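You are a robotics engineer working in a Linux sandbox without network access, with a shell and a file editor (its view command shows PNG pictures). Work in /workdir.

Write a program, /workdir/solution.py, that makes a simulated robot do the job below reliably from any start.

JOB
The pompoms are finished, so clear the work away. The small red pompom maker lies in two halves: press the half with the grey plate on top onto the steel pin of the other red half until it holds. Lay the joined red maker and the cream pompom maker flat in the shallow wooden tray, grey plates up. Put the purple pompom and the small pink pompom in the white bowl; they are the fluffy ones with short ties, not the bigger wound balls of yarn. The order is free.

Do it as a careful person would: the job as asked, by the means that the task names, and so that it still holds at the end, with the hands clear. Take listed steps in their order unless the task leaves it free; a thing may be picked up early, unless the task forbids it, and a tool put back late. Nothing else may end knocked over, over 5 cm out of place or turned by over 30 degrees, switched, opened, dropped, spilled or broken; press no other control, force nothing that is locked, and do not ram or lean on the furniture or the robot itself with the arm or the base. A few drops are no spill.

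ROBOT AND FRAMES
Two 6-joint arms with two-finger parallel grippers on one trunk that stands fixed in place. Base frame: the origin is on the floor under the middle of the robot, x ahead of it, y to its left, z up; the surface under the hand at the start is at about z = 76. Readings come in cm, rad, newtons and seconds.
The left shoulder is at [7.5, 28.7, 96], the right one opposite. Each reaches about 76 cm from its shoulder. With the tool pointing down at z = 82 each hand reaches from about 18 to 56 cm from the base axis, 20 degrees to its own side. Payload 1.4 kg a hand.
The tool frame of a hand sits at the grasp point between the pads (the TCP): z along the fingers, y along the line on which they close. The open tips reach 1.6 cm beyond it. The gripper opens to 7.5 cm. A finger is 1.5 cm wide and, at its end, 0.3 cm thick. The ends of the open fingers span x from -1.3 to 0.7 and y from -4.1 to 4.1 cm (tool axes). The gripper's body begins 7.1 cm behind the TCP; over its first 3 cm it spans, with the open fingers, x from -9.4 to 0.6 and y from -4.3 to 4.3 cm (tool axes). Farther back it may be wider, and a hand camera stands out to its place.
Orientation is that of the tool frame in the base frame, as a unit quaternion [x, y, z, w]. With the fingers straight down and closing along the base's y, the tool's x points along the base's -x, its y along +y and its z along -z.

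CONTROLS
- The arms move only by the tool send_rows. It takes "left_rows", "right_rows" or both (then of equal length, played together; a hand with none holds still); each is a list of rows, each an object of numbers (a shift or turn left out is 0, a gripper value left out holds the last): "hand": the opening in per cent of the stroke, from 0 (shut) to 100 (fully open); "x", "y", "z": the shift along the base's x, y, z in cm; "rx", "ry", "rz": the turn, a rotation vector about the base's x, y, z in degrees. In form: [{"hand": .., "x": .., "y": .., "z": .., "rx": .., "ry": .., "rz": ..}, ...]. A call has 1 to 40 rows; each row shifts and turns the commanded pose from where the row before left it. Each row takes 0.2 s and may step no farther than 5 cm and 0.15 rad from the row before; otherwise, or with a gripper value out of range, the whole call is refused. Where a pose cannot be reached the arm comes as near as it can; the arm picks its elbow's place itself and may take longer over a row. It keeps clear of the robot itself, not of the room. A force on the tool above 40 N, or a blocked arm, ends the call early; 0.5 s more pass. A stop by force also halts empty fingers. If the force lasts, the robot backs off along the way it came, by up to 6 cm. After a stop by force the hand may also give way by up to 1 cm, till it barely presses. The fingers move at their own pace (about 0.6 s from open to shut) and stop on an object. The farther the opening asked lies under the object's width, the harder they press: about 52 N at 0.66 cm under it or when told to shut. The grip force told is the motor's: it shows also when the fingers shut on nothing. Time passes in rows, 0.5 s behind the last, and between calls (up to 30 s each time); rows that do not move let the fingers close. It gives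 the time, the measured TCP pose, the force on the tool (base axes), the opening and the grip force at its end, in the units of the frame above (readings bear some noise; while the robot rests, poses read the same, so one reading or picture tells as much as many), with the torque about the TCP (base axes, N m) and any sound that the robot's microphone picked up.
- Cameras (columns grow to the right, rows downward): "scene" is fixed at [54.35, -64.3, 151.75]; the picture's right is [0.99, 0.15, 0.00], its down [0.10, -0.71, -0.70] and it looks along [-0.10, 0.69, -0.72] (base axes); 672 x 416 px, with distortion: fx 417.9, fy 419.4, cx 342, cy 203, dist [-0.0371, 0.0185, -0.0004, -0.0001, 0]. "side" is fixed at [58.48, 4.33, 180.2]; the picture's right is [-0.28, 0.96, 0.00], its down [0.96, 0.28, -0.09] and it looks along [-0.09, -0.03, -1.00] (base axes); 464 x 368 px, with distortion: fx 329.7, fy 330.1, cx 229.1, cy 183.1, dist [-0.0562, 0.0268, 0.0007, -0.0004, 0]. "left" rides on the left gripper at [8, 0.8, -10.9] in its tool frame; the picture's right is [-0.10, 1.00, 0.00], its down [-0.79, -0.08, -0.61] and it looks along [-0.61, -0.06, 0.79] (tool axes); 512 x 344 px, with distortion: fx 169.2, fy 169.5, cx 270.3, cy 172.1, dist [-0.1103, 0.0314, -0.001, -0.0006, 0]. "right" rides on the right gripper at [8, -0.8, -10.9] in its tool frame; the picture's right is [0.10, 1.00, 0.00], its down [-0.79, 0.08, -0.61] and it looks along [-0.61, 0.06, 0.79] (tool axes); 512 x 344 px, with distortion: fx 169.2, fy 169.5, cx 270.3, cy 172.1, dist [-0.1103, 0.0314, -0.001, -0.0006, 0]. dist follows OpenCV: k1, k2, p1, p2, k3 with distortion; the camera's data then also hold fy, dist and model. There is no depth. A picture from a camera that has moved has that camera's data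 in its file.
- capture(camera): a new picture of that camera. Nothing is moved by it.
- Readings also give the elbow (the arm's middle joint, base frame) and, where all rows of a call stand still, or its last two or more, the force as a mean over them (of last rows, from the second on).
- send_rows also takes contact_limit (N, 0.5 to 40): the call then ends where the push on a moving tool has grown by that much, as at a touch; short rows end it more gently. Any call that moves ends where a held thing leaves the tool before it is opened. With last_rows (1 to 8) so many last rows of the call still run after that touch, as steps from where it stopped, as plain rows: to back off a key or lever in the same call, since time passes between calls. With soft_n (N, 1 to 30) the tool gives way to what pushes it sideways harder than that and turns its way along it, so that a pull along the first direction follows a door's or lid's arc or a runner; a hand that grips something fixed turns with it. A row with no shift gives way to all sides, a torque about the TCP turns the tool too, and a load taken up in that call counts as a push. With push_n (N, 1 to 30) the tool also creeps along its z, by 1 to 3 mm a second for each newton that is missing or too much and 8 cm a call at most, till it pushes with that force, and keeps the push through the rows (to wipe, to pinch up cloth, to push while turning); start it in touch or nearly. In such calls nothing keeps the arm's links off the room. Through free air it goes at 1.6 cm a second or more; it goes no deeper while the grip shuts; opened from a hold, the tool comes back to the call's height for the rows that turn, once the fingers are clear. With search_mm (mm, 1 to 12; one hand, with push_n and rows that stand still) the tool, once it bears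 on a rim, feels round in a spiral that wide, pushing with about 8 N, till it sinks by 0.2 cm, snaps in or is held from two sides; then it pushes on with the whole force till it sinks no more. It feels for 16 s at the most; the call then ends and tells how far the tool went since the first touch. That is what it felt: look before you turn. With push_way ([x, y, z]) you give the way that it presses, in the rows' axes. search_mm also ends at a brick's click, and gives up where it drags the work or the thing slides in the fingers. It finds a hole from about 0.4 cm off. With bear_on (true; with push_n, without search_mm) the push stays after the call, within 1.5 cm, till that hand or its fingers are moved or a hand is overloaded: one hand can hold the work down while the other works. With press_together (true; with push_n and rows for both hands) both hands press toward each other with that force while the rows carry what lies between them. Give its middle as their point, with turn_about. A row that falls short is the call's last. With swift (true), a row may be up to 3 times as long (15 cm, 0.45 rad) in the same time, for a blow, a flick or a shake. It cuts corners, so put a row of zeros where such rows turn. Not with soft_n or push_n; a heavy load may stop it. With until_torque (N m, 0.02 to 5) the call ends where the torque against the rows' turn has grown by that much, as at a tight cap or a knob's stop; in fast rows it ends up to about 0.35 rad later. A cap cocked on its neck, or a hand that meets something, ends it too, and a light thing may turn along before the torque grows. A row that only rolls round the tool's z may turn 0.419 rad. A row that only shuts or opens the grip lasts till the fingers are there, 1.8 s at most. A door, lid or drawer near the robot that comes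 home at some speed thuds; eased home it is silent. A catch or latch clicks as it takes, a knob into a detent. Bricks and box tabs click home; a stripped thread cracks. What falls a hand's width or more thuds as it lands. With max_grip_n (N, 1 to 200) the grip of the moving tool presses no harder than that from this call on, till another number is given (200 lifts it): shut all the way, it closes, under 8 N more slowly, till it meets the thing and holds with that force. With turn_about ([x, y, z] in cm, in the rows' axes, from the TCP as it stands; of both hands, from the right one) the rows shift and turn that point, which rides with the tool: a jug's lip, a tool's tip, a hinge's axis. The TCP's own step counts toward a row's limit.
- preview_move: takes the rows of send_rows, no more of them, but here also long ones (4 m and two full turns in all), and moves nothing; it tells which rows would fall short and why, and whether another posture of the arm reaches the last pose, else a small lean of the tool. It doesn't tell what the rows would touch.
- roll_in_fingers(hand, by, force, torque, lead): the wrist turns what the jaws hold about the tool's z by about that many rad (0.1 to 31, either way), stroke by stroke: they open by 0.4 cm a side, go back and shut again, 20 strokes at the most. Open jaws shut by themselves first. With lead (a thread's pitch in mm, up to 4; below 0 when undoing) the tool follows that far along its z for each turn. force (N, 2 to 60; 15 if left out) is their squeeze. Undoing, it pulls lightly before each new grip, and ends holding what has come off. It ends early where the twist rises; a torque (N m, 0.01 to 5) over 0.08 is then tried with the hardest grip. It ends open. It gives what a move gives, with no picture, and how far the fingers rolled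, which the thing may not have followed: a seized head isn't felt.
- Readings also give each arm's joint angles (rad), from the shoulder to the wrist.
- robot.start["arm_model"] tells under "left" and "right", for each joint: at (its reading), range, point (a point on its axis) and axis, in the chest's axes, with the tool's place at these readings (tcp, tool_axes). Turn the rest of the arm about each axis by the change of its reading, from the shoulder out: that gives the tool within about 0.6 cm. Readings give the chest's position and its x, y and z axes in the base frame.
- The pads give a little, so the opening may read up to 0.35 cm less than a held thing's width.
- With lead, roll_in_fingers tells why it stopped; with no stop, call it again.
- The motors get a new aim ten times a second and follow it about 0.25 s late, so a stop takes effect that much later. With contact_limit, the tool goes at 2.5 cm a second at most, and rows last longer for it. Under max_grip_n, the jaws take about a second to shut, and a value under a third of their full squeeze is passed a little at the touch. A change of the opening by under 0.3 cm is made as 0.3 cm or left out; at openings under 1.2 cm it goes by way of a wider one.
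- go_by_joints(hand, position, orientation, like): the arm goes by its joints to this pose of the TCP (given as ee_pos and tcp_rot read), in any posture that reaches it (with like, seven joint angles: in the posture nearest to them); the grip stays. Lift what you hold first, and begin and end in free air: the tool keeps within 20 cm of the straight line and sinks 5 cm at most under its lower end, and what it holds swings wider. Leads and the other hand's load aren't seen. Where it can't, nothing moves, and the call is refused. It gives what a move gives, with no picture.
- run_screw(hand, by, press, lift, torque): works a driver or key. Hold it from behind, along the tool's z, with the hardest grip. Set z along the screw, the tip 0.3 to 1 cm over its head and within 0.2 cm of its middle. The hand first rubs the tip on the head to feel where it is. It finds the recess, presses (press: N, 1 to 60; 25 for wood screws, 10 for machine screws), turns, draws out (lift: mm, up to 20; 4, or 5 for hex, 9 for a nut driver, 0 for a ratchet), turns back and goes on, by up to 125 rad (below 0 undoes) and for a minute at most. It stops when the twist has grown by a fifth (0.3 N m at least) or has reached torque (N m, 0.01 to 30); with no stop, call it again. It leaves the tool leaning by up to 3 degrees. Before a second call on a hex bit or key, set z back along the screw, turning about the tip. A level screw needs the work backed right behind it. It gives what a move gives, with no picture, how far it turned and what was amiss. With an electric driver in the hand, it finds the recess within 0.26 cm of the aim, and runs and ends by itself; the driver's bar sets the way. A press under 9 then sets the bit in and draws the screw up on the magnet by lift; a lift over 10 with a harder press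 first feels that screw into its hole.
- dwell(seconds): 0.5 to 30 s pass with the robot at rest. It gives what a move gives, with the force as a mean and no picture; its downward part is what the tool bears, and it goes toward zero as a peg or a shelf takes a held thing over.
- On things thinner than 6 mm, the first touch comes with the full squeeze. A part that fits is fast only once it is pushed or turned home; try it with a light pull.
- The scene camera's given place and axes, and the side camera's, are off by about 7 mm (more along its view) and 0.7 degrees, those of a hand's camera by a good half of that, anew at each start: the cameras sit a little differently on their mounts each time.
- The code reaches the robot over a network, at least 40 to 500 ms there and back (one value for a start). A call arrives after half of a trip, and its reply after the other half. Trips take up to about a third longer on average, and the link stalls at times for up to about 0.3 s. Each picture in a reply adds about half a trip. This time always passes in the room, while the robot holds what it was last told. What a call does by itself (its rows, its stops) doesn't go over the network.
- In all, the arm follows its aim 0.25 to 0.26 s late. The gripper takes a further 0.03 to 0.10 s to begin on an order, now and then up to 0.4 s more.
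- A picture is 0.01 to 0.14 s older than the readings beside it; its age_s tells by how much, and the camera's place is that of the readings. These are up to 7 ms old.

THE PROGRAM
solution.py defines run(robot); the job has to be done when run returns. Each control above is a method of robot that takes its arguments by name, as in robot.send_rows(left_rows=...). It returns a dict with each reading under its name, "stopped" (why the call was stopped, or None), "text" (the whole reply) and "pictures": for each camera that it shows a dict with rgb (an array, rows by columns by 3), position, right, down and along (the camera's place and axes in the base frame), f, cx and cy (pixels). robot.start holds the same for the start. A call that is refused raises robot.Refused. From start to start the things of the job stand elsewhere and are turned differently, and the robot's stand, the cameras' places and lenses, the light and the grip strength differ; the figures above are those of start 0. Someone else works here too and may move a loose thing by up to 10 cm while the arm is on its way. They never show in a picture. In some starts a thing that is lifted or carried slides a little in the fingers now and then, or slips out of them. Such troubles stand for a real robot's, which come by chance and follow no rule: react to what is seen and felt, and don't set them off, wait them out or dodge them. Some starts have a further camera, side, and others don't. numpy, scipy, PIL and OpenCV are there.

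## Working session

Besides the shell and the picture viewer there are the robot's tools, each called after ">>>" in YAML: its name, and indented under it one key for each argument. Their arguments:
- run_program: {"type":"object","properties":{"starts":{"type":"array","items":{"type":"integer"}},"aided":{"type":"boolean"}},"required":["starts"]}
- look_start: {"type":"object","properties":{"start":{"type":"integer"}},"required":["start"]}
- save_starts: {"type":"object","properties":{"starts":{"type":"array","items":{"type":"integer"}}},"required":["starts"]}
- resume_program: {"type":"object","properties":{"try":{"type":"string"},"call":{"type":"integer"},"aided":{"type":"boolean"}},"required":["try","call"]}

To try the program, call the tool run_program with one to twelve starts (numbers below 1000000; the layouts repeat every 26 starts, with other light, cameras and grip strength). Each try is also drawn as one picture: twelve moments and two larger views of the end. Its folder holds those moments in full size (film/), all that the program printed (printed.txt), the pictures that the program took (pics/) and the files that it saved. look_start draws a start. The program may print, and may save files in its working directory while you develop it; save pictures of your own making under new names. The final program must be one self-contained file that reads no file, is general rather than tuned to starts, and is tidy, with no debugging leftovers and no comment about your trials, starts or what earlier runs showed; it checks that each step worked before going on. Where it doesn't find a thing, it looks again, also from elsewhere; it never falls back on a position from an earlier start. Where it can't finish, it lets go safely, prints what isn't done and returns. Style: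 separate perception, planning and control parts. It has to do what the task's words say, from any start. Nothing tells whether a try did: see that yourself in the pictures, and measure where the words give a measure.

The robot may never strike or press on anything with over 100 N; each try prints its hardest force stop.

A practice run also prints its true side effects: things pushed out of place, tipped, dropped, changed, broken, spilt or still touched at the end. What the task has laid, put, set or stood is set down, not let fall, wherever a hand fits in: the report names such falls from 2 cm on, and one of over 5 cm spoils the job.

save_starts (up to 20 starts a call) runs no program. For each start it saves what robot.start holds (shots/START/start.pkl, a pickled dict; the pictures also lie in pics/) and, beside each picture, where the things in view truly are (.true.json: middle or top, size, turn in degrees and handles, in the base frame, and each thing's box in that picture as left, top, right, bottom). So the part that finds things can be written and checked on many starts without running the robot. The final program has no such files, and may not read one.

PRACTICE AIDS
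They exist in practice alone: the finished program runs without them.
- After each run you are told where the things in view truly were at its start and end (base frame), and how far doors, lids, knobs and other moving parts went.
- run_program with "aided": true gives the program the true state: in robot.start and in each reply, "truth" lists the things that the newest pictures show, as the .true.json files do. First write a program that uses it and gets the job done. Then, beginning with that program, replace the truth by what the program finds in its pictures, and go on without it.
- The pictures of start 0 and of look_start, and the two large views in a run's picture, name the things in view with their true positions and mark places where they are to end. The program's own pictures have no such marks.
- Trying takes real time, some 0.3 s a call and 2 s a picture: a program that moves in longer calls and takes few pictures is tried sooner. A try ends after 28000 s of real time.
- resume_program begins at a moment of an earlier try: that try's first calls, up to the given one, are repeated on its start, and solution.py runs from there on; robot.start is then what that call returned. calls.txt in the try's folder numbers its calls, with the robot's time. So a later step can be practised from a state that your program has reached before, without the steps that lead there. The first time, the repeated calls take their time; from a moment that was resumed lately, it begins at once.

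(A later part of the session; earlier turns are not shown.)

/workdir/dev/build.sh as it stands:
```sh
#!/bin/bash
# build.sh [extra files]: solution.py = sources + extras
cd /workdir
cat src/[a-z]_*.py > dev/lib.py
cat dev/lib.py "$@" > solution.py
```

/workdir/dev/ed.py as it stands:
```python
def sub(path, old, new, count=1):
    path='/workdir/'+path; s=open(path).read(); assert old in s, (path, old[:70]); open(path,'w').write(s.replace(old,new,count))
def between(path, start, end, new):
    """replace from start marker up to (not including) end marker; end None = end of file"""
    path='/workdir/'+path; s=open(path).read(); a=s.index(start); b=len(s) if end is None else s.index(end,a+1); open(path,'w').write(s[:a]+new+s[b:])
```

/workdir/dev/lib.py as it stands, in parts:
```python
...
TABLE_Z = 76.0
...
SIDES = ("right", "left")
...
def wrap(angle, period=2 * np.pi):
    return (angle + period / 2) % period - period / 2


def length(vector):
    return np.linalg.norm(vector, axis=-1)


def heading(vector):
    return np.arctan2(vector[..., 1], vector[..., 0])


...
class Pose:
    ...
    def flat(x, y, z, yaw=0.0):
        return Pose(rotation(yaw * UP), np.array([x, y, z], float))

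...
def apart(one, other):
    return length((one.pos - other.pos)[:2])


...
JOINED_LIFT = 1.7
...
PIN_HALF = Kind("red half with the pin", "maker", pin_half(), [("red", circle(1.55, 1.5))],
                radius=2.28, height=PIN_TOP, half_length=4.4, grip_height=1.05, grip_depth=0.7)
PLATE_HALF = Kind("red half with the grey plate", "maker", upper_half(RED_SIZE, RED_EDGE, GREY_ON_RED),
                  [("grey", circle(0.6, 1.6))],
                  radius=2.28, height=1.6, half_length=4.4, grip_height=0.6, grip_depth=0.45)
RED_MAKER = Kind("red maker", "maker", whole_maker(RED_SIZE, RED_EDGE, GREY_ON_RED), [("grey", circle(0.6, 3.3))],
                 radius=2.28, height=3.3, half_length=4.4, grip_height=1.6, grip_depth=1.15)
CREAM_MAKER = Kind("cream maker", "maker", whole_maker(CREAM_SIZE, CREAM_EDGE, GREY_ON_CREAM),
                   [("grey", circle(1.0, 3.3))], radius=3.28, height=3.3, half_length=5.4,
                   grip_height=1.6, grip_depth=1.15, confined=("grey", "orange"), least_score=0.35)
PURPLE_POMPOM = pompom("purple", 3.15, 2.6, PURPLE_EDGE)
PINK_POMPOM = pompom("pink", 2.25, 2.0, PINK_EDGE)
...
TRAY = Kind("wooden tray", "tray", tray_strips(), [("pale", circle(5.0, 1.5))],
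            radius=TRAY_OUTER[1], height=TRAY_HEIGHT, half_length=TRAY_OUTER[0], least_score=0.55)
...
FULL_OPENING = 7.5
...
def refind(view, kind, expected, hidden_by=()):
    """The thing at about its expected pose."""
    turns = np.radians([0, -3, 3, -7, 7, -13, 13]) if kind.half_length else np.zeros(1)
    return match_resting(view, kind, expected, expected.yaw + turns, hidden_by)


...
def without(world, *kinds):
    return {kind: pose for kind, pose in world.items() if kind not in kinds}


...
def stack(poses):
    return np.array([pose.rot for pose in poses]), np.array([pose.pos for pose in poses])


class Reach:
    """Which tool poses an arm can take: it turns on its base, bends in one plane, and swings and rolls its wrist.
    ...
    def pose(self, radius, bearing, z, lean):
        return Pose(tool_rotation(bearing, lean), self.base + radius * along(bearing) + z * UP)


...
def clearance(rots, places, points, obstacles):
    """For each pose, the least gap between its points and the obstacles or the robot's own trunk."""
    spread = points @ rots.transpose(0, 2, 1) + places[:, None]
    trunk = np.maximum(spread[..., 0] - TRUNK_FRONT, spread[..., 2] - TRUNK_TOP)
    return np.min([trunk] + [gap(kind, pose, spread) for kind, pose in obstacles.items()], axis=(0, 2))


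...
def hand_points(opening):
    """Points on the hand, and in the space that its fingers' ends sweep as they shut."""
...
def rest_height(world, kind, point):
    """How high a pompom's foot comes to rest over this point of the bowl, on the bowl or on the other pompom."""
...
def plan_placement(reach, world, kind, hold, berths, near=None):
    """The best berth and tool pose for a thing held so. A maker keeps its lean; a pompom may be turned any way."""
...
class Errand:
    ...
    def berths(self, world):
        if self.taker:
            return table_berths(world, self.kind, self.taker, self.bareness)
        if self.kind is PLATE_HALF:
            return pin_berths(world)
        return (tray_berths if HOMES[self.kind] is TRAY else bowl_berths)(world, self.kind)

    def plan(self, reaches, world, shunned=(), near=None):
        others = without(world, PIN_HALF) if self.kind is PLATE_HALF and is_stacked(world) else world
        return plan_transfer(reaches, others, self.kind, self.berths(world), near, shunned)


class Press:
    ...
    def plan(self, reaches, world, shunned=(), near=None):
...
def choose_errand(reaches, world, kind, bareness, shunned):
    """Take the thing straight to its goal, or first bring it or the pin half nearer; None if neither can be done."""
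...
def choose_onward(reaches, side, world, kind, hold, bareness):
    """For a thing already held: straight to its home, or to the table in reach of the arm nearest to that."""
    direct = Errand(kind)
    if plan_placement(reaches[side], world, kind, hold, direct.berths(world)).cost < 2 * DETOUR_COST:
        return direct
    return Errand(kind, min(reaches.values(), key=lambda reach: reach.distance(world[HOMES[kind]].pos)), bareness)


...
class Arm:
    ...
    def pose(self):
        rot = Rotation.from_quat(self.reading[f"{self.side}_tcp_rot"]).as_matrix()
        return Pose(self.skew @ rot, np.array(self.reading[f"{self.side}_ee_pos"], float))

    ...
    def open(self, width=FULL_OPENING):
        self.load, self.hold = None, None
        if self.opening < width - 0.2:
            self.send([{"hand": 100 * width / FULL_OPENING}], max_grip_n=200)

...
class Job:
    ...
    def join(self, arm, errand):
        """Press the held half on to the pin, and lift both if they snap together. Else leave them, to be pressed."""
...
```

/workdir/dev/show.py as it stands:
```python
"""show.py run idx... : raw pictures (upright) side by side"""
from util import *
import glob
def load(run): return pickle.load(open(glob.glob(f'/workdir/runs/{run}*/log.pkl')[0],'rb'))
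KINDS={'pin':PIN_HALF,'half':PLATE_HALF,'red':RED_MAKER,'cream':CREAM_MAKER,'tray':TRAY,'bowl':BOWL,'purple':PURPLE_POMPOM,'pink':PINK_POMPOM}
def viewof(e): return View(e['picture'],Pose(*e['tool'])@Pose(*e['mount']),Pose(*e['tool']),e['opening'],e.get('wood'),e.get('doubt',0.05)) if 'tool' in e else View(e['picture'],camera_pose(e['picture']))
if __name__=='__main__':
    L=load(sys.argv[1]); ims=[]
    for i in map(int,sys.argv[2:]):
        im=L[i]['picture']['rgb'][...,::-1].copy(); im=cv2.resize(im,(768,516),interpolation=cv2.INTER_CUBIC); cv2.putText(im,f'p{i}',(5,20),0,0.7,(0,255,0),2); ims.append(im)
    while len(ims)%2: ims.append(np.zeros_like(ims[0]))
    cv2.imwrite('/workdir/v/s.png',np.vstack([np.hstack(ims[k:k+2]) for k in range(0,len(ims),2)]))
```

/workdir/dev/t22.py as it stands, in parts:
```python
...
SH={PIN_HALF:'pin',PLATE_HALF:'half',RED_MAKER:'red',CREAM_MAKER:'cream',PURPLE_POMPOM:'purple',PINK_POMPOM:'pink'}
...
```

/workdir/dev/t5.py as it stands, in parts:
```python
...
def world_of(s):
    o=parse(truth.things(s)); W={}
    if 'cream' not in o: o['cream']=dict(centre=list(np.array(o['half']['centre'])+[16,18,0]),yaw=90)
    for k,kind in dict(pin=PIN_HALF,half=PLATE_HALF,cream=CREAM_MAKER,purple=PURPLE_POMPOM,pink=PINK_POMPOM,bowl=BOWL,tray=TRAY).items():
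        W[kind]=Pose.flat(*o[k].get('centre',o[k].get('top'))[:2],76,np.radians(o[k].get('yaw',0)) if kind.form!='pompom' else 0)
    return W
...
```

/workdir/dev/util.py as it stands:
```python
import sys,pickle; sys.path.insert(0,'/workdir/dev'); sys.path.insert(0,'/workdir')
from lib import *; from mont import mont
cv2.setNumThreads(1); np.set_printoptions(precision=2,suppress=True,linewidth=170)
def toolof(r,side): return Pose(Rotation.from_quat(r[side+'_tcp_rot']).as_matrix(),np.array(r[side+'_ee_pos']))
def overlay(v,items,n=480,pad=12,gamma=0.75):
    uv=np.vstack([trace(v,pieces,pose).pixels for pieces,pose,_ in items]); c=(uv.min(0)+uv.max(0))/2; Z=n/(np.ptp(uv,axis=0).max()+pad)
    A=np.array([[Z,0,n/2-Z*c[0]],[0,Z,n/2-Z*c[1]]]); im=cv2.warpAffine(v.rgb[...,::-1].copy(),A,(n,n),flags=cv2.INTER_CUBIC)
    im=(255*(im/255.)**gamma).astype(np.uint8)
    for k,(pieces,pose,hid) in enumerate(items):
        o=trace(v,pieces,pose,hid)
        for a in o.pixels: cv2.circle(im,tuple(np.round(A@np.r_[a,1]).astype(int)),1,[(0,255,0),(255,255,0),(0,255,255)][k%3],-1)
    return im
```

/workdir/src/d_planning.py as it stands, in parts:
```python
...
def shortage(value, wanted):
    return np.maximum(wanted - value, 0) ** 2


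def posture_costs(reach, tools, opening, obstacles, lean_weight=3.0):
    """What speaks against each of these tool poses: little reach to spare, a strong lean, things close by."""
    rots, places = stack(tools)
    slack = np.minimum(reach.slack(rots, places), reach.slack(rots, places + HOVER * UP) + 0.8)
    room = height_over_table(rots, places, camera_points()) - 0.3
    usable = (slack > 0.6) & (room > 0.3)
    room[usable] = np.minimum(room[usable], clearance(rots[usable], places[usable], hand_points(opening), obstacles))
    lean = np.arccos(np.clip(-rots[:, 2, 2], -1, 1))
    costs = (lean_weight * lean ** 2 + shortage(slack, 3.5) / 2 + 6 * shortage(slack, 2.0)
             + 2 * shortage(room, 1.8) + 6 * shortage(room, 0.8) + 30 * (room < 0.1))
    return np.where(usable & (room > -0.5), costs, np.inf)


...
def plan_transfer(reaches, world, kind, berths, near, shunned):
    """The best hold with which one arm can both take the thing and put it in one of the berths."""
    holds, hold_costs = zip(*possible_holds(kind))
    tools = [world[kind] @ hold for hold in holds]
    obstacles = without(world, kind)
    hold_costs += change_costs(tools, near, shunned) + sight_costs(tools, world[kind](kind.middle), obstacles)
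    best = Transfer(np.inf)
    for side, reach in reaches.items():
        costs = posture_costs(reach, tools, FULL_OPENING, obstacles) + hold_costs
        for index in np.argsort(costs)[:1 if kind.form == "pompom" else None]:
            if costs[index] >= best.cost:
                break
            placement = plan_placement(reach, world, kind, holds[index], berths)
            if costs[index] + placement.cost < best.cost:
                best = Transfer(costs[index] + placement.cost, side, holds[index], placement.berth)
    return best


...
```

```bash
cd /workdir/dev && cat > t40.py <<'EOF'
"""tray re-measured by a hand that sees only a part of it"""
from show import *
import glob
rows=[]
for d in sorted(glob.glob('/workdir/runs/02[2345]_*')):
    L=pickle.load(open(d+'/log.pkl','rb'))
    for i,e in enumerate(L):
        if 'tool' not in e or 'tray' not in e['truth'] or 'tray' not in e['world']: continue
        v=viewof(e); pose=Pose(*e['world']['tray'])
        steep=v.camera.pos[2]-TABLE_Z-3>0.25*apart(v.camera,pose)
        if not(steep and apart(pose,v.tool)<30): continue
        if e['load']: continue
        s=refind(v,TRAY,pose)
        t=np.array(e['truth']['tray']['centre'])
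        if s.seen_share<0.66:
            rows.append((d[-11:],i,s.seen_share,s.score,length((pose.pos-t)[:2]),length((s.pose.pos-t)[:2]),np.degrees(wrap(s.pose.yaw-pose.yaw,np.pi)),apart(pose,v.tool)))
pickle.dump(rows,open('/tmp/t40.pkl','wb'))
R=np.array([r[2:] for r in rows])
for lo,hi in [(0,.15),(.15,.25),(.25,.35),(.35,.45),(.45,.55),(.55,.66)]:
    m=(R[:,0]>=lo)&(R[:,0]<hi); g=m&(R[:,1]>0.6)
    if g.any(): print(lo,hi,m.sum(),'good',g.sum(),'prior err',R[g,2].mean().round(2),R[g,2].max().round(2),'new err',R[g,3].mean().round(2),R[g,3].max().round(2),'dyaw',np.abs(R[g,4]).max().round(1))
    else: print(lo,hi,m.sum())
for r in rows:
    if r[0].endswith('start80') or r[0].endswith('start54'): print(r[0],r[1],np.round(r[2:],2))
EOF
time python3 t40.py
```

```text
0 0.15 15
0.15 0.25 11
0.25 0.35 29 good 22 prior err 0.56 1.87 new err 2.07 3.71 dyaw 5.8
0.35 0.45 37 good 33 prior err 0.76 1.34 new err 1.21 2.68 dyaw 5.1
0.45 0.55 24 good 20 prior err 0.82 1.71 new err 1.17 2.73 dyaw 3.5
0.55 0.66 25 good 21 prior err 0.56 2.44 new err 0.84 1.57 dyaw 5.8
024_start54 2 [ 0.63  0.44  0.82  2.45  2.44 24.71]
024_start54 33 [ 0.49  0.93  0.9   0.57 -1.17 10.2 ]
024_start54 34 [ 0.49  0.94  0.9   0.94 -1.96 16.03]
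025_start80 18 [ 0.65  0.67  0.1   0.17 -0.05 22.98]
025_start80 24 [ 0.48  0.85  1.71  1.72  0.39 16.8 ]
025_start80 37 [ 0.63  0.73  0.42  0.67 -0.43 19.73]
025_start80 57 [ 0.55  0.91  0.94  0.67 -1.41 10.19]
025_start80 58 [ 0.53  0.93  0.94  0.74 -1.83 16.02]
real	0m12.762s
user	0m12.166s
sys	0m0.626s
```

```bash
cd /workdir && cat dev/t22.py; ls shots | head -40
```

```text
from util import *
import time
from t5 import world_of
SH={PIN_HALF:'pin',PLATE_HALF:'half',RED_MAKER:'red',CREAM_MAKER:'cream',PURPLE_POMPOM:'purple',PINK_POMPOM:'pink'}
def one(s):
    st=pickle.load(open(f'/workdir/shots/{s}/start.pkl','rb')); reaches={side:Reach(st,side) for side in SIDES}; W=world_of(s); out=[]; t0=time.time()
    lean=lambda x:np.degrees(np.arccos(-x.rot[2,2])); bare=lambda p:1.0
    for kind in [PLATE_HALF,CREAM_MAKER,PURPLE_POMPOM,PINK_POMPOM]:
        for n in range(3):
            e=choose_errand(reaches,W,kind,bare,[])
            if e is None: out.append('NONE '+SH[kind]); break
            t=e.plan(reaches,W); p=plan_placement(reaches[t.side],W,e.kind,t.hold,e.berths(W))
            sl=lambda x:reaches[t.side].slack(*stack([x]))[0]
            txt=f'{SH[e.kind]}{"~" if e.taker else ""} {t.side[0]}{t.cost:4.1f} l{lean(t.hold):.0f}/{lean(p.tool):.0f} s{sl(W[e.kind]@t.hold):.1f}/{sl(p.tool):.1f}'
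            if kind.form=='pompom' and not e.taker: txt+=f' z{p.berth.pos[2]-76:.1f}'
            out.append(txt); W[e.kind]=p.berth
            if kind.form=='pompom' and not e.taker: W[kind]=Pose.flat(*p.berth.pos[:2],rest_height(W,kind,p.berth.pos))
            if e.kind is PLATE_HALF and not e.taker:
                hold=Pose.flat(0,0,JOINED_LIFT)@t.hold; W.pop(PLATE_HALF); W[RED_MAKER]=W.pop(PIN_HALF)
                o=choose_onward(reaches,t.side,W,RED_MAKER,hold,bare); p=plan_placement(reaches[t.side],W,RED_MAKER,hold,o.berths(W)); W[RED_MAKER]=p.berth
                out.append(f'red{"~" if o.taker else ""} {p.cost:.1f}')
                if o.taker:
                    e2=choose_errand(reaches,W,RED_MAKER,bare,[]); t=e2.plan(reaches,W); W[RED_MAKER]=t.berth; out.append(f'red{"~" if e2.taker else ""} {t.side[0]}{t.cost:.1f}')
            if not e.taker: break
    return f'{s:2d} '+' | '.join(out)+f' {time.time()-t0:.0f}s'
if __name__=='__main__':
    from multiprocessing import Pool
    print('\n'.join(Pool(2).map(one,range(26))))
0
1
10
11
12
13
14
15
16
17
18
19
2
20
21
22
23
24
25
26
27
28
29
3
30
31
32
33
34
35
36
37
38
39
4
5
6
7
8
9
```

```bash
cd /workdir && cat > dev/t41.py <<'EOF'
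"""room of the chosen grasps in all layouts"""
from util import *
from t5 import world_of
from t22 import SH
def one(s):
    st=pickle.load(open(f'/workdir/shots/{s}/start.pkl','rb')); reaches={side:Reach(st,side) for side in SIDES}; W=world_of(s); out=[]
    lean=lambda x:np.degrees(np.arccos(-x.rot[2,2])); bare=lambda p:1.0
    for kind in [PLATE_HALF,CREAM_MAKER,PURPLE_POMPOM,PINK_POMPOM]:
        for n in range(3):
            e=choose_errand(reaches,W,kind,bare,[])
            if e is None: out.append('NONE '+SH[kind]); break
            t=e.plan(reaches,W); p=plan_placement(reaches[t.side],W,e.kind,t.hold,e.berths(W))
            tool=W[e.kind]@t.hold
            rooms={k.name[-8:]:clearance(*stack([tool]),hand_points(7.5),{k:q})[0] for k,q in without(W,e.kind).items()}
            k=min(rooms,key=rooms.get)
            if rooms[k]<1.8: out.append(f'{SH[e.kind]}{"~" if e.taker else ""} {t.side[0]}{t.cost:4.1f} l{lean(t.hold):.0f} az{np.degrees(heading(tool.rot[:,1]))-90:.0f} room {rooms[k]:.1f} to {k}')
            W[e.kind]=p.berth
            if kind.form=='pompom' and not e.taker: W[kind]=Pose.flat(*p.berth.pos[:2],rest_height(W,kind,p.berth.pos))
            if e.kind is PLATE_HALF and not e.taker:
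                hold=Pose.flat(0,0,JOINED_LIFT)@t.hold; W.pop(PLATE_HALF); W[RED_MAKER]=W.pop(PIN_HALF)
                o=choose_onward(reaches,t.side,W,RED_MAKER,hold,bare); p=plan_placement(reaches[t.side],W,RED_MAKER,hold,o.berths(W)); W[RED_MAKER]=p.berth
                if o.taker:
                    e2=choose_errand(reaches,W,RED_MAKER,bare,[]); t=e2.plan(reaches,W); W[RED_MAKER]=t.berth
            if not e.taker: break
    return f'{s:2d} '+' | '.join(out)
if __name__=='__main__':
    from multiprocessing import Pool
    print('\n'.join(Pool(2).map(one,range(26))))
EOF
time python3 dev/t41.py
```

```text
 0 
 1 
 2 pink r11.6 l35 az0 room 0.6 to den tray
 3 
 4 
 5 
 6 
 7 
 8 pink~ l 3.7 l28 az-30 room 1.0 to den tray
 9 pin~ l 2.7 l28 az-85 room 1.3 to k pompom
10 
11 
12 
13 half r 5.7 l0 az-250 room 0.4 to ite bowl | cream r 7.9 l46 az50 room 1.1 to ite bowl | purple r10.8 l56 az15 room 0.8 to ite bowl
14 
15 
16 pink r 7.6 l46 az45 room 1.6 to den tray
17 
18 
19 
20 
21 
22 
23 
24 
25 half~ r 7.7 l41 az50 room 1.0 to ite bowl | purple r 6.8 l50 az30 room 1.8 to ite bowl
real	2m43.398s
user	5m8.809s
sys	0m11.402s
```

```bash
cd /workdir && for d in runs/02[0-5]_*; do awk -v d=$d '/lowered, borne True/{l=$0; next} /shut w/{ if(l!="") print d, l, "|", $0; l=""; next} {l=""}' $d/trace.txt; done | sed 's/runs\///; s/lowered, borne True//' | cut -c1-150 | awk '{print}' | head -70
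```

```text
020_start32    #30  off [0.09 0.05 0.06] lag 1.9 |    #32 shut w 4.49 F 53.9
020_start33    #75  off [0.02 0.07 0.07] lag 1.7 |    #77 shut w 4.48 F 59.3
022_start28    #26  off [0.11 0.   0.14] lag 1.3 |    #28 shut w 4.49 F 56.2
022_start33    #27  off [ 0.05 -0.    0.12] lag 2.0 |    #29 shut w 4.48 F 58.7
022_start33    #77  off [0.05 0.   0.15] lag 1.7 |    #79 shut w 4.48 F 59.5
022_start36    #33  off [ 0.01 -0.02  0.06] lag 2.2 |    #35 shut w 4.49 F 51.2
022_start36    #85  off [0.05 0.02 0.19] lag 1.8 |    #87 shut w 4.49 F 50.6
022_start38    #26  off [0.03 0.04 0.1 ] lag 1.9 |    #28 shut w 4.51 F 53.8
022_start39    #31  off [0.12 0.06 0.12] lag 1.8 |    #33 shut w 4.46 F 50.7
023_start40    #74  off [0.05 0.03 0.1 ] lag 1.8 |    #76 shut w 4.5 F 53.2
023_start41    #23  off [0.17 0.07 0.15] lag 1.7 |    #25 shut w 4.49 F 58.1
023_start43    #122  off [0.06 0.07 0.12] lag 1.7 |    #124 shut w 4.49 F 57.4
023_start44    #29  off [-0.08 -0.03  0.06] lag 1.8 |    #31 shut w 4.49 F 58.4
023_start47    #74  off [-0.07 -0.05  0.14] lag 1.7 |    #76 shut w 4.5 F 55.1
023_start47    #172  off [-0.03  0.1   0.17] lag 1.9 |    #174 shut w 4.51 F 55.2
023_start48    #22  off [0.23 0.15 0.19] lag 1.3 |    #24 shut w 4.49 F 56.8
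023_start49    #24  off [0.06 0.05 0.12] lag 1.7 |    #26 shut w 4.5 F 54.2
023_start50    #29  off [-0.14 -0.01  0.12] lag 1.8 |    #31 shut w 4.48 F 54.6
023_start51    #74  off [ 0.   -0.02  0.1 ] lag 2.0 |    #76 shut w 4.5 F 57.7
024_start52    #84  off [-0.01  0.04  0.07] lag 1.9 |    #86 shut w 4.5 F 51.8
024_start53    #26  off [0.29 0.05 0.08] lag 1.8 |    #28 shut w 4.5 F 55.8
024_start53    #379  off [-0.17  0.11  5.77] lag 2.0 |    #381 shut w 0.0 F 0.0
024_start53    #395  off [-0.04  0.12  5.88] lag 2.4 |    #397 shut w 0.02 F 0.0
024_start53    #411  off [-0.04  0.03  5.67] lag 2.0 |    #413 shut w 0.0 F 0.0
024_start53    #427  off [ 0.01 -0.06  5.4 ] lag 2.0 |    #429 shut w 0.0 F 18.2
024_start53    #443  off [0.05 0.18 5.71] lag 2.1 |    #445 shut w 0.0 F 0.0
024_start53    #459  off [0.05 0.1  6.01] lag 2.1 |    #461 shut w 0.0 F 13.9
024_start53    #479  off [-0.06 -0.09  5.07] lag 2.6 |    #481 shut w 0.0 F 21.0
024_start53    #509  off [0.14 0.03 4.  ] lag 2.6 |    #511 shut w 0.0 F 0.0
024_start53    #543  off [0.31 0.09 2.57] lag 2.5 |    #545 shut w 0.0 F 43.3
024_start53    #605  off [-0.13  0.13  4.22] lag 1.7 |    #607 shut w 0.0 F 18.5
024_start53    #623  off [-0.01  0.14  4.73] lag 1.8 |    #625 shut w 0.0 F 11.9
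024_start53    #644  off [0.15 0.24 4.08] lag 1.8 |    #646 shut w 0.0 F 16.4
024_start53    #662  off [-0.    0.06  4.9 ] lag 1.8 |    #664 shut w 0.0 F 16.2
024_start53    #686  off [0.11 0.31 3.98] lag 1.8 |    #688 shut w 0.0 F 42.9
024_start54    #25  off [-0.01 -0.04  0.17] lag 1.2 |    #27 shut w 4.47 F 56.0
024_start56    #81  off [0.16 0.01 0.08] lag 1.9 |    #83 shut w 4.5 F 58.4
024_start56    #149  off [0.   0.01 0.13] lag 2.0 |    #151 shut w 4.46 F 57.3
024_start57    #22  off [0.15 0.1  0.92] lag 1.7 |    #24 shut w 4.5 F 54.1
025_start53    #26  off [0.2  0.05 0.13] lag 1.9 |    #28 shut w 4.48 F 55.8
025_start53    #59  off [ 0.12 -0.05  0.24] lag 1.9 |    #61 shut w 4.48 F 56.5
025_start58    #24  off [ 0.02 -0.07  0.14] lag 1.8 |    #26 shut w 4.48 F 53.9
025_start59    #28  off [0.03 0.04 0.09] lag 2.0 |    #30 shut w 4.48 F 58.8
025_start59    #77  off [0.01 0.03 0.21] lag 1.7 |    #79 shut w 4.48 F 59.0
025_start59    #114  off [0.07 0.12 0.14] lag 1.6 |    #116 shut w 4.46 F 59.0
025_start60    #31  off [-0.01 -0.04  0.09] lag 2.0 |    #33 shut w 4.49 F 59.4
025_start60    #80  off [-0.05 -0.03  0.16] lag 1.9 |    #82 shut w 4.49 F 59.2
025_start61    #78  off [ 0.2  -0.    0.08] lag 1.9 |    #80 shut w 4.51 F 52.2
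025_start61    #109  off [0.08 0.17 0.2 ] lag 1.1 |    #111 shut w 4.48 F 52.4
025_start61    #232  off [-0.01  0.06  0.08] lag 1.9 |    #234 shut w 4.48 F 52.5
025_start80    #22  off [0.34 0.02 0.23] lag 1.2 |    #24 shut w 4.51 F 56.5
025_start80    #135  off [-0.11  0.03  0.09] lag 2.1 |    #137 shut w 6.49 F 56.4
025_start80    #170  off [-0.1   0.03  3.  ] lag 2.2 |    #172 shut w 4.55 F 56.4
025_start80    #198  off [-0.19  0.03  3.1 ] lag 2.3 |    #200 shut w 4.55 F 56.3
025_start80    #229  off [0.22 0.41 3.04] lag 2.2 |    #231 shut w 0.0 F 39.9
025_start80    #275  off [ 0.03 -0.    0.08] lag 2.1 |    #277 shut w 6.49 F 56.0awk: fatal: cannot open file `runs/021_start10/trace.txt' for reading: No such file or directory
```

```bash
cd /workdir && sed -n '30,60p' runs/025_start80/trace.txt | cut -c1-200; python3 dev/show.py 025_start80 23 24 28 33
```

```text
   #103 CHECK ['red'] True
#106 p16 SURVEY tray:[32.   6.8] bowl:[ 57.4 -27.9]e0.3 cream:[52.6 -3.7] purple:[ 61.2 -10.2]e0.3 pink:[48.8 10.1]e0.5 {'scene': [0.0, 0.0], 'side': [0.8, 0.5]}
ERRAND cream ('cream', 'direct')
   #109 p17 see cream 0.62 s1.0 [52.11 -3.47 75.58] d [-0.5  0.2 -0.2] tilt [0.8 0.3] err [0.1 0.5]
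   #109 grasp right lean 28 az 81
   #113 p18 see cream 0.58 s1.0 [52.1  -3.56 75.64] d [-0.  -0.1  0.1] tilt [0.4 0. ] err [0.1 0.4]
   #135 lowered, borne True off [-0.11  0.03  0.09] lag 2.1
   #137 shut w 6.49 F 56.4
   #140 p19 hold cream [ 0.35 -0.04  1.96] d [-0.02  0.2  -0.09] turn [-0.4 -0.8  0.1]
   FAULT let fall: cream after 5/17 rows at [46.76, -0.22, 83.51]
   #143 SETBACK the right arm was stopped: the held thing left the tool
   #144 SETBACK the cream maker is not in the hand
   #152 GO [24.09, -46.29, 98.87] [24.12, -46.28, 98.87] None
#154 p22 SURVEY tray:[32.2  7.6] bowl:[ 57.4 -27.9]e0.3 cream:[47.3 -0.2] purple:[ 60.6 -10. ]e0.3 pink:[48.3 10.4]e0.4 {'scene': [0.0, 0.0], 'side': [0.5, 0.5]}
ERRAND cream ('cream', 'direct')
   #157 p23 see cream 0.77 s1.0 [46.94 -1.54 76.12] d [-0.3 -1.3  0.1] tilt [-0.8 -0.5] err [-0.4 -1.2]
   #157 p23 nb  tray [31.53  6.09 76.04] d [-0.6 -1.5  0.3] err [-0.6 -1.6]
   #157 grasp left lean 20 az -97
   #162 p24 see cream 0.70 s1.0 [46.88 -1.51 76.19] d [-0.1  0.   0.1] tilt [-0.2 -0.2] err [-0.4 -1.2]
   #170 lowered, borne True off [-0.1   0.03  3.  ] lag 2.2
   #172 shut w 4.55 F 56.4
   #172 SETBACK the fingers have missed the cream maker
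#181 p26 SURVEY tray:[33.1  7.5] bowl:[ 57.4 -27.9]e0.3 cream:[46.9 -1.5] purple:[ 60.8 -10.8]e0.6 pink:[48.3 10.4]e0.4 {'scene': [0.0, 0.0], 'side': [0.4, 0.4]}
ERRAND cream ('cream', 'direct')
   #184 p27 see cream 0.56 s1.0 [47.38 -0.1  75.81] d [ 0.5  1.4 -0.4] tilt [0.4 0.5] err [0.1 0.2]
   #184 grasp right lean 20 az 82
   #190 p28 see cream 0.54 s1.0 [47.51 -0.2  75.72] d [ 0.1 -0.1 -0.1] tilt [ 0.3 -0. ] err [0.2 0.1]
   #198 lowered, borne True off [-0.19  0.03  3.1 ] lag 2.3
   #200 shut w 4.55 F 56.3
   #200 SETBACK the fingers have missed the cream maker
#209 p30 SURVEY tray:[32.2  7.3] bowl:[ 57.4 -27.9]e0.3 cream:[47.5 -0.2] purple:[ 60.3 -10. ]e0.6 pink:[48.3  9.3]e0.7 {'scene': [0.0, 0.0], 'side': [0.3, 0.3]}
```

View /workdir/v/s.png

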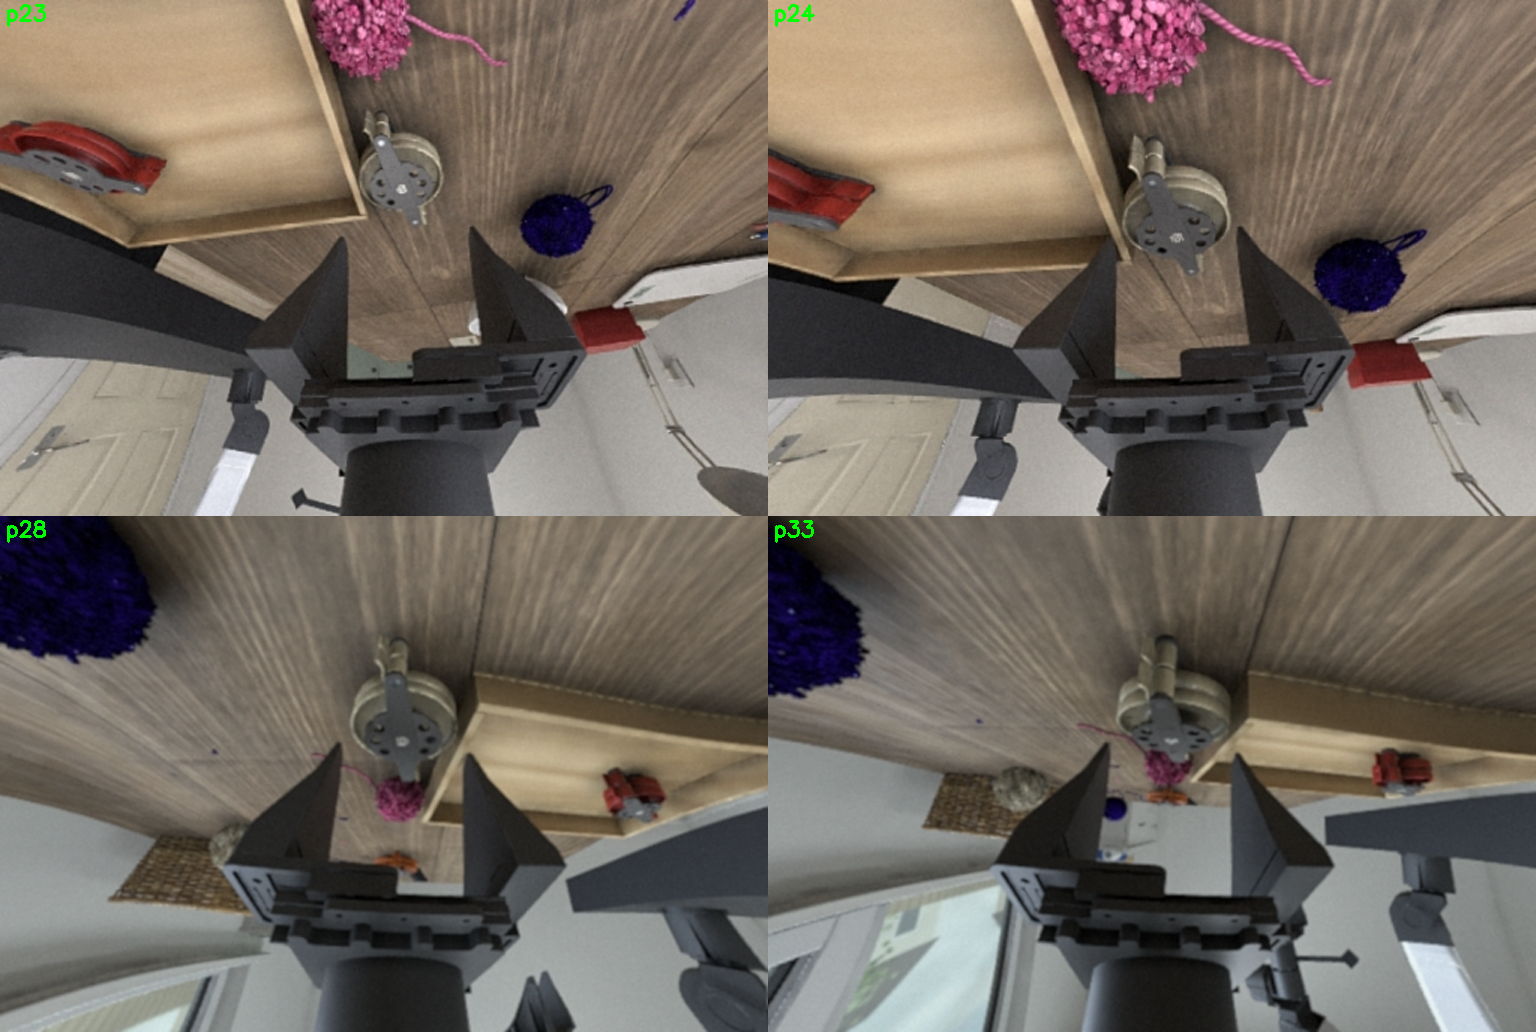

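```bash
cd /workdir/dev && python3 - <<'EOF'
from ed import *
sub('src/d_planning.py','def posture_costs(reach, tools, opening, obstacles, lean_weight=3.0):','def posture_costs(reach, tools, opening, obstacles, lean_weight=3.0, tight=0.8):')
sub('src/d_planning.py','+ 2 * shortage(room, 1.8) + 6 * shortage(room, 0.8) + 30','+ 2 * shortage(room, tight + 1.0) + 6 * shortage(room, tight) + 30')
sub('src/d_planning.py','costs = posture_costs(reach, tools, FULL_OPENING, obstacles) + hold_costs','costs = posture_costs(reach, tools, FULL_OPENING, obstacles, tight=1.3) + hold_costs')
EOF
cd /workdir && dev/build.sh && sed -i 's/if rooms\[k\]<1.8:/if rooms[k]<1.8 or s in (2,13,25):/' dev/t41.py && sed -i 's/map(one,range(26))/map(one,[2,8,9,13,16,25])/' dev/t41.py && time python3 dev/t41.py
```

```text
 2 half r 0.0 l0 az-90 room 5.3 to  the pin | cream r 1.4 l20 az80 room 2.9 to e pompom | purple r 6.5 l35 az15 room 3.3 to ite bowl | pink~ l 5.8 l10 az-15 room 1.3 to den tray | pink r 5.5 l0 az-73 room 3.5 to den tray
 8 pink~ l 6.3 l28 az-30 room 1.0 to den tray
 9 
13 half~ r 6.1 l35 az-50 room 1.7 to ite bowl | half r 2.7 l10 az23 room 2.0 to ite bowl | cream r10.2 l46 az50 room 1.1 to ite bowl | purple r15.2 l56 az15 room 0.8 to ite bowl | pink~ l 1.8 l20 az-15 room 3.4 to den tray | pink r 5.5 l0 az12 room 2.7 to den tray
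16 
25 half~ r10.5 l41 az50 room 1.0 to ite bowl | half l 0.0 l0 az-141 room 3.3 to ite bowl | cream l 3.3 l28 az-60 room 3.0 to ite bowl | purple r 7.4 l50 az30 room 1.8 to ite bowl | pink~ l 1.0 l10 az-30 room 3.1 to den tray | pink r 5.5 l0 az-51 room 3.4 to ite bowl
real	0m44.840s
user	1m19.257s
sys	0m2.993s
```

```bash
cd /workdir && dev/build.sh dev/trace.py
```

```text
(no output)
```

>>> run_program:
  starts: [106,117,129,112,113,120,104,105,107,108,109,110]

```text
start 106: the program ran to its end; ended at 551 s after 329 calls; force stops 0; side effects: none; picture: runs/026_start106/film.png
truly, at the start (base frame, cm): pompom maker middle [32.4, -11.5, 76.8], turned -81.0 degrees; wooden tray top [32.1, 7.7, 76.3], turned -10.0 degrees; pompom middle [60.9, -10.2, 78.6]; bowl top [57.4, -28.2, 76.8], turned 143.0 degrees; pompom middle [48.3, 10.0, 78.0]; wooden tray middle [32.1, 7.7, 77.5], turned -10.0 degrees; red first lower arch middle [31.8, -12.0, 77.1], turned to 0.0 degrees (shut 0.0, open 180.0); pompom maker half middle [36.0, -22.0, 76.8], turned -90.0 degrees; red second lower arch middle [33.0, -11.1, 77.1], turned to 0.0 degrees (shut 0.0, open 180.0); red first upper arch middle [35.3, -22.4, 76.5], turned to 0.0 degrees (shut 0.0, open 180.0); red second upper arch middle [36.7, -21.7, 76.5], turned to 0.0 degrees (shut 0.0, open 180.0); cream first upper arch middle [50.9, -4.3, 78.1], turned to 0.0 degrees (shut 0.0, open 180.0); pompom maker half middle [52.0, -4.0, 78.5], turned -90.0 degrees; cream first lower arch middle [50.9, -4.3, 77.2], turned to 0.0 degrees (shut 0.0, open 180.0); pompom tie middle [53.0, 7.3, 76.4]; cream second upper arch middle [53.1, -3.7, 78.1], turned to 0.0 degrees (shut 0.0, open 180.0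)
truly, at the end (base frame, cm): pompom maker middle [26.3, 9.0, 77.2], turned 132.0 degrees; wooden tray top [32.1, 7.7, 76.3], turned -10.0 degrees; pompom middle [59.2, -27.6, 79.7]; bowl top [57.4, -28.2, 76.8], turned 143.0 degrees; pompom middle [55.2, -30.8, 79.7]; orange first upper arch middle [49.9, 40.4, 78.1], turned to 0.0 degrees (shut 0.0, open 180.0); orange first lower arch middle [49.9, 40.4, 77.2], turned to 0.0 degrees (shut 0.0, open 180.0); pompom maker half middle [51.5, 40.5, 78.5], turned -98.0 degrees; comb middle [47.5, 58.0, 76.2], turned -82.0 degrees; pompom maker middle [51.5, 40.5, 76.8], turned -98.0 degrees; orange second upper arch middle [53.1, 40.6, 78.1], turned to -0.0 degrees (shut 0.0, open 180.0); orange second lower arch middle [53.1, 40.6, 77.2], turned to -0.0 degrees (shut 0.0, open 180.0); index card middle [47.5, -65.5, 76.1], turned -87.0 degrees; red second upper arch middle [26.4, 9.7, 78.6], turned to 0.0 degrees (shut 0.0, open 180.0); pompom maker half middle [26.3, 9.0, 78.9], turned -40.0 degrees; red first lower arch middle [26.5, 9.7, 77.5], turned to 0.0 degrees (shut 0.0, open 180.0)
truly, parts that move: red first lower arch turns from 0 (shut) to 180 (open) degrees: 0 at the start, 0 to 0 on the way, 0 at the end; red second lower arch turns from 0 (shut) to 180 (open) degrees: 0 at the start, 0 to 0 on the way, 0 at the end; red first upper arch turns from 0 (shut) to 180 (open) degrees: 0 at the start, 0 to 0 on the way, 0 at the end; red second upper arch turns from 0 (shut) to 180 (open) degrees: 0 at the start, 0 to 0 on the way, 0 at the end; cream first upper arch turns from 0 (shut) to 180 (open) degrees: 0 at the start, 0 to 0 on the way, 0 at the end; cream first lower arch turns from 0 (shut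) to 180 (open) degrees: 0 at the start, 0 to 0 on the way, 0 at the end; cream second upper arch turns from 0 (shut) to 180 (open) degrees: 0 at the start, 0 to 0 on the way, 0 at the end; orange first upper arch turns from 0 (shut) to 180 (open) degrees: 0 at the start, 0 to 0 on the way, 0 at the end
Done: both makers lie in the tray and both pompoms in the bowl.
calls 329 pictures 45 time 551.2 cpu 63

start 117: the program ran to its end; ended at 568 s after 386 calls; force stops 0; side effects: none; picture: runs/026_start117/film.png
truly, at the start (base frame, cm): pompom maker middle [37.6, -3.6, 76.8], turned 134.0 degrees; wooden tray top [37.8, 13.5, 76.3], turned 11.0 degrees; pompom middle [70.9, -5.2, 78.6]; bowl top [59.0, -19.0, 76.8], turned 100.0 degrees; pompom middle [58.3, 15.0, 78.0]; wooden tray middle [37.8, 13.5, 77.5], turned 11.0 degrees; red second lower arch middle [37.4, -4.3, 77.1], turned to 0.0 degrees (shut 0.0, open 180.0); red first lower arch middle [37.8, -2.9, 77.1], turned to 0.0 degrees (shut 0.0, open 180.0); pompom maker half middle [46.0, -17.0, 76.8], turned -90.0 degrees; red first upper arch middle [45.3, -17.4, 76.5], turned to 0.0 degrees (shut 0.0, open 180.0); red second upper arch middle [46.7, -16.7, 76.5], turned to 0.0 degrees (shut 0.0, open 180.0); cereal bowl middle [59.0, -19.0, 79.4], turned 100.0 degrees; cream first upper arch middle [60.9, 0.7, 78.1], turned to 0.0 degrees (shut 0.0, open 180.0); pompom maker half middle [62.0, 1.0, 78.5], turned -90.0 degrees; cream first lower arch middle [60.9, 0.7, 77.2], turned to 0.0 degrees (shut 0.0, open 180.0); pompom tie middle [63.0, 12.3, 76.4]
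truly, at the end (base frame, cm): wooden tray top [38.3, 13.6, 76.3], turned 10.0 degrees; pompom middle [60.5, -19.0, 79.5]; bowl top [59.0, -19.0, 76.8], turned 100.0 degrees; pompom middle [55.3, -19.6, 79.9]; pompom maker half middle [32.6, 13.2, 78.9], turned -65.0 degrees; red second upper arch middle [33.0, 13.8, 78.6], turned to 0.0 degrees (shut 0.0, open 180.0); red first lower arch middle [33.0, 13.9, 77.5], turned to 0.0 degrees (shut 0.0, open 180.0); red first upper arch middle [32.1, 12.6, 78.6], turned to 0.0 degrees (shut 0.0, open 180.0); red second lower arch middle [32.2, 12.6, 77.5], turned to 0.0 degrees (shut 0.0, open 180.0); wooden tray middle [38.3, 13.6, 77.5], turned 10.0 degrees; orange first upper arch middle [59.9, 45.4, 78.1], turned to 0.0 degrees (shut 0.0, open 180.0); orange first lower arch middle [59.9, 45.4, 77.2], turned to 0.0 degrees (shut 0.0, open 180.0); pompom maker half middle [45.5, 15.1, 78.9], turned -86.0 degrees; cream first upper arch middle [44.4, 14.7, 78.5], turned to 0.0 degrees (shut 0.0, open 180.0); pompom maker half middle [61.5, 45.5, 78.5], turned -98.0 degrees; index card middle [57.5, -60.5, 76.1], turned -87.0 degrees
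truly, parts that move: red second lower arch turns from 0 (shut) to 180 (open) degrees: 0 at the start, 0 to 0 on the way, 0 at the end; red first lower arch turns from 0 (shut) to 180 (open) degrees: 0 at the start, 0 to 0 on the way, 0 at the end; red first upper arch turns from 0 (shut) to 180 (open) degrees: 0 at the start, 0 to 0 on the way, 0 at the end; red second upper arch turns from 0 (shut) to 180 (open) degrees: 0 at the start, 0 to 0 on the way, 0 at the end; cream first upper arch turns from 0 (shut) to 180 (open) degrees: 0 at the start, 0 to 0 on the way, 0 at the end; cream first lower arch turns from 0 (shut) to 180 (open) degrees: 0 at the start, 0 to 0 on the way, 0 at the end; cream second upper arch turns from 0 (shut) to 180 (open) degrees: 0 at the start, 0 to 0 on the way, 0 at the end; orange first upper arch turns from 0 (shut) to 180 (open) degrees: 0 at the start, 0 to 0 on the way, 0 at the end
Done: both makers lie in the tray and both pompoms in the bowl.
calls 386 pictures 57 time 567.9 cpu 71

start 129: the program ran to its end; ended at 655 s after 386 calls; force stops 0; side effects: none; picture: runs/026_start129/film.png
truly, at the start (base frame, cm): pompom maker middle [30.3, 5.3, 76.8], turned -73.0 degrees; wooden tray top [34.8, 28.5, 76.3], turned -49.0 degrees; pompom maker middle [57.0, 6.0, 76.8], turned -90.0 degrees; pompom middle [65.9, -0.2, 78.6]; bowl top [51.3, -9.0, 76.8], turned 91.0 degrees; pompom middle [53.3, 20.0, 78.0]; red first lower arch middle [29.8, 4.8, 77.1], turned to 0.0 degrees (shut 0.0, open 180.0); red second lower arch middle [30.8, 5.8, 77.1], turned to 0.0 degrees (shut 0.0, open 180.0); wooden tray middle [34.8, 28.5, 77.5], turned -49.0 degrees; pompom maker half middle [41.0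, -12.0, 76.8], turned -90.0 degrees; red first upper arch middle [40.3, -12.3, 76.5], turned to 0.0 degrees (shut 0.0, open 180.0); red second upper arch middle [41.7, -11.7, 76.5], turned to 0.0 degrees (shut 0.0, open 180.0); cereal bowl middle [51.3, -9.0, 79.4], turned 91.0 degrees; cream first upper arch middle [55.9, 5.7, 78.1], turned to 0.0 degrees (shut 0.0, open 180.0); pompom maker half middle [57.0, 6.0, 78.5], turned -90.0 degrees; cream first lower arch middle [55.9, 5.7, 77.2], turned to 0.0 degrees (shut 0.0, open 180.0)
truly, at the end (base frame, cm): pompom maker middle [30.9, 33.3, 77.2], turned 79.0 degrees; wooden tray top [34.8, 28.5, 76.3], turned -49.0 degrees; pompom maker middle [38.7, 24.1, 77.2], turned 11.0 degrees; pompom middle [52.7, -8.4, 79.4]; bowl top [51.3, -9.0, 76.8], turned 91.0 degrees; pompom middle [47.5, -7.2, 80.5]; pompom maker half middle [30.9, 33.3, 78.9], turned 86.0 degrees; red second upper arch middle [30.2, 33.0, 78.6], turned to 0.0 degrees (shut 0.0, open 180.0); red first upper arch middle [31.6, 33.6, 78.6], turned to 0.0 degrees (shut 0.0, open 180.0); red second lower arch middle [30.2, 33.1, 77.5], turned to 0.0 degrees (shut 0.0, open 180.0); red first lower arch middle [31.7, 33.5, 77.5], turned to 0.0 degrees (shut 0.0, open 180.0); wooden tray middle [34.8, 28.5, 77.5], turned -49.0 degrees; cream second upper arch middle [38.2, 25.1, 78.5], turned to 0.0 degrees (shut 0.0, open 180.0); pompom maker half middle [38.7, 24.1, 78.9], turned 11.0 degrees; cream second lower arch middle [38.2, 25.1, 77.6], turned to 0.0 degrees (shut 0.0, open 180.0); cream first upper arch middle [39.2, 23.1, 78.5], turned to 0.0 degrees (shut 0.0, open 180.0)
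truly, parts that move: red first lower arch turns from 0 (shut) to 180 (open) degrees: 0 at the start, 0 to 0 on the way, 0 at the end; red second lower arch turns from 0 (shut) to 180 (open) degrees: 0 at the start, 0 to 0 on the way, 0 at the end; red first upper arch turns from 0 (shut) to 180 (open) degrees: 0 at the start, 0 to 0 on the way, 0 at the end; red second upper arch turns from 0 (shut) to 180 (open) degrees: 0 at the start, 0 to 0 on the way, 0 at the end; cream first upper arch turns from 0 (shut) to 180 (open) degrees: 0 at the start, 0 to 0 on the way, 0 at the end; cream first lower arch turns from 0 (shut) to 180 (open) degrees: 0 at the start, 0 to 0 on the way, 0 at the end; cream second upper arch turns from 0 (shut) to 180 (open) degrees: 0 at the start, 0 to 0 on the way, 0 at the end; cream second lower arch turns from 0 (shut) to 180 (open) degrees: 0 at the start, 0 to 0 on the way, 0 at the end
Done: both makers lie in the tray and both pompoms in the bowl.
calls 386 pictures 54 time 654.4 cpu 69

start 112: the program ran to its end; ended at 684 s after 451 calls; force stops 0; side effects: none; picture: runs/026_start112/film.png
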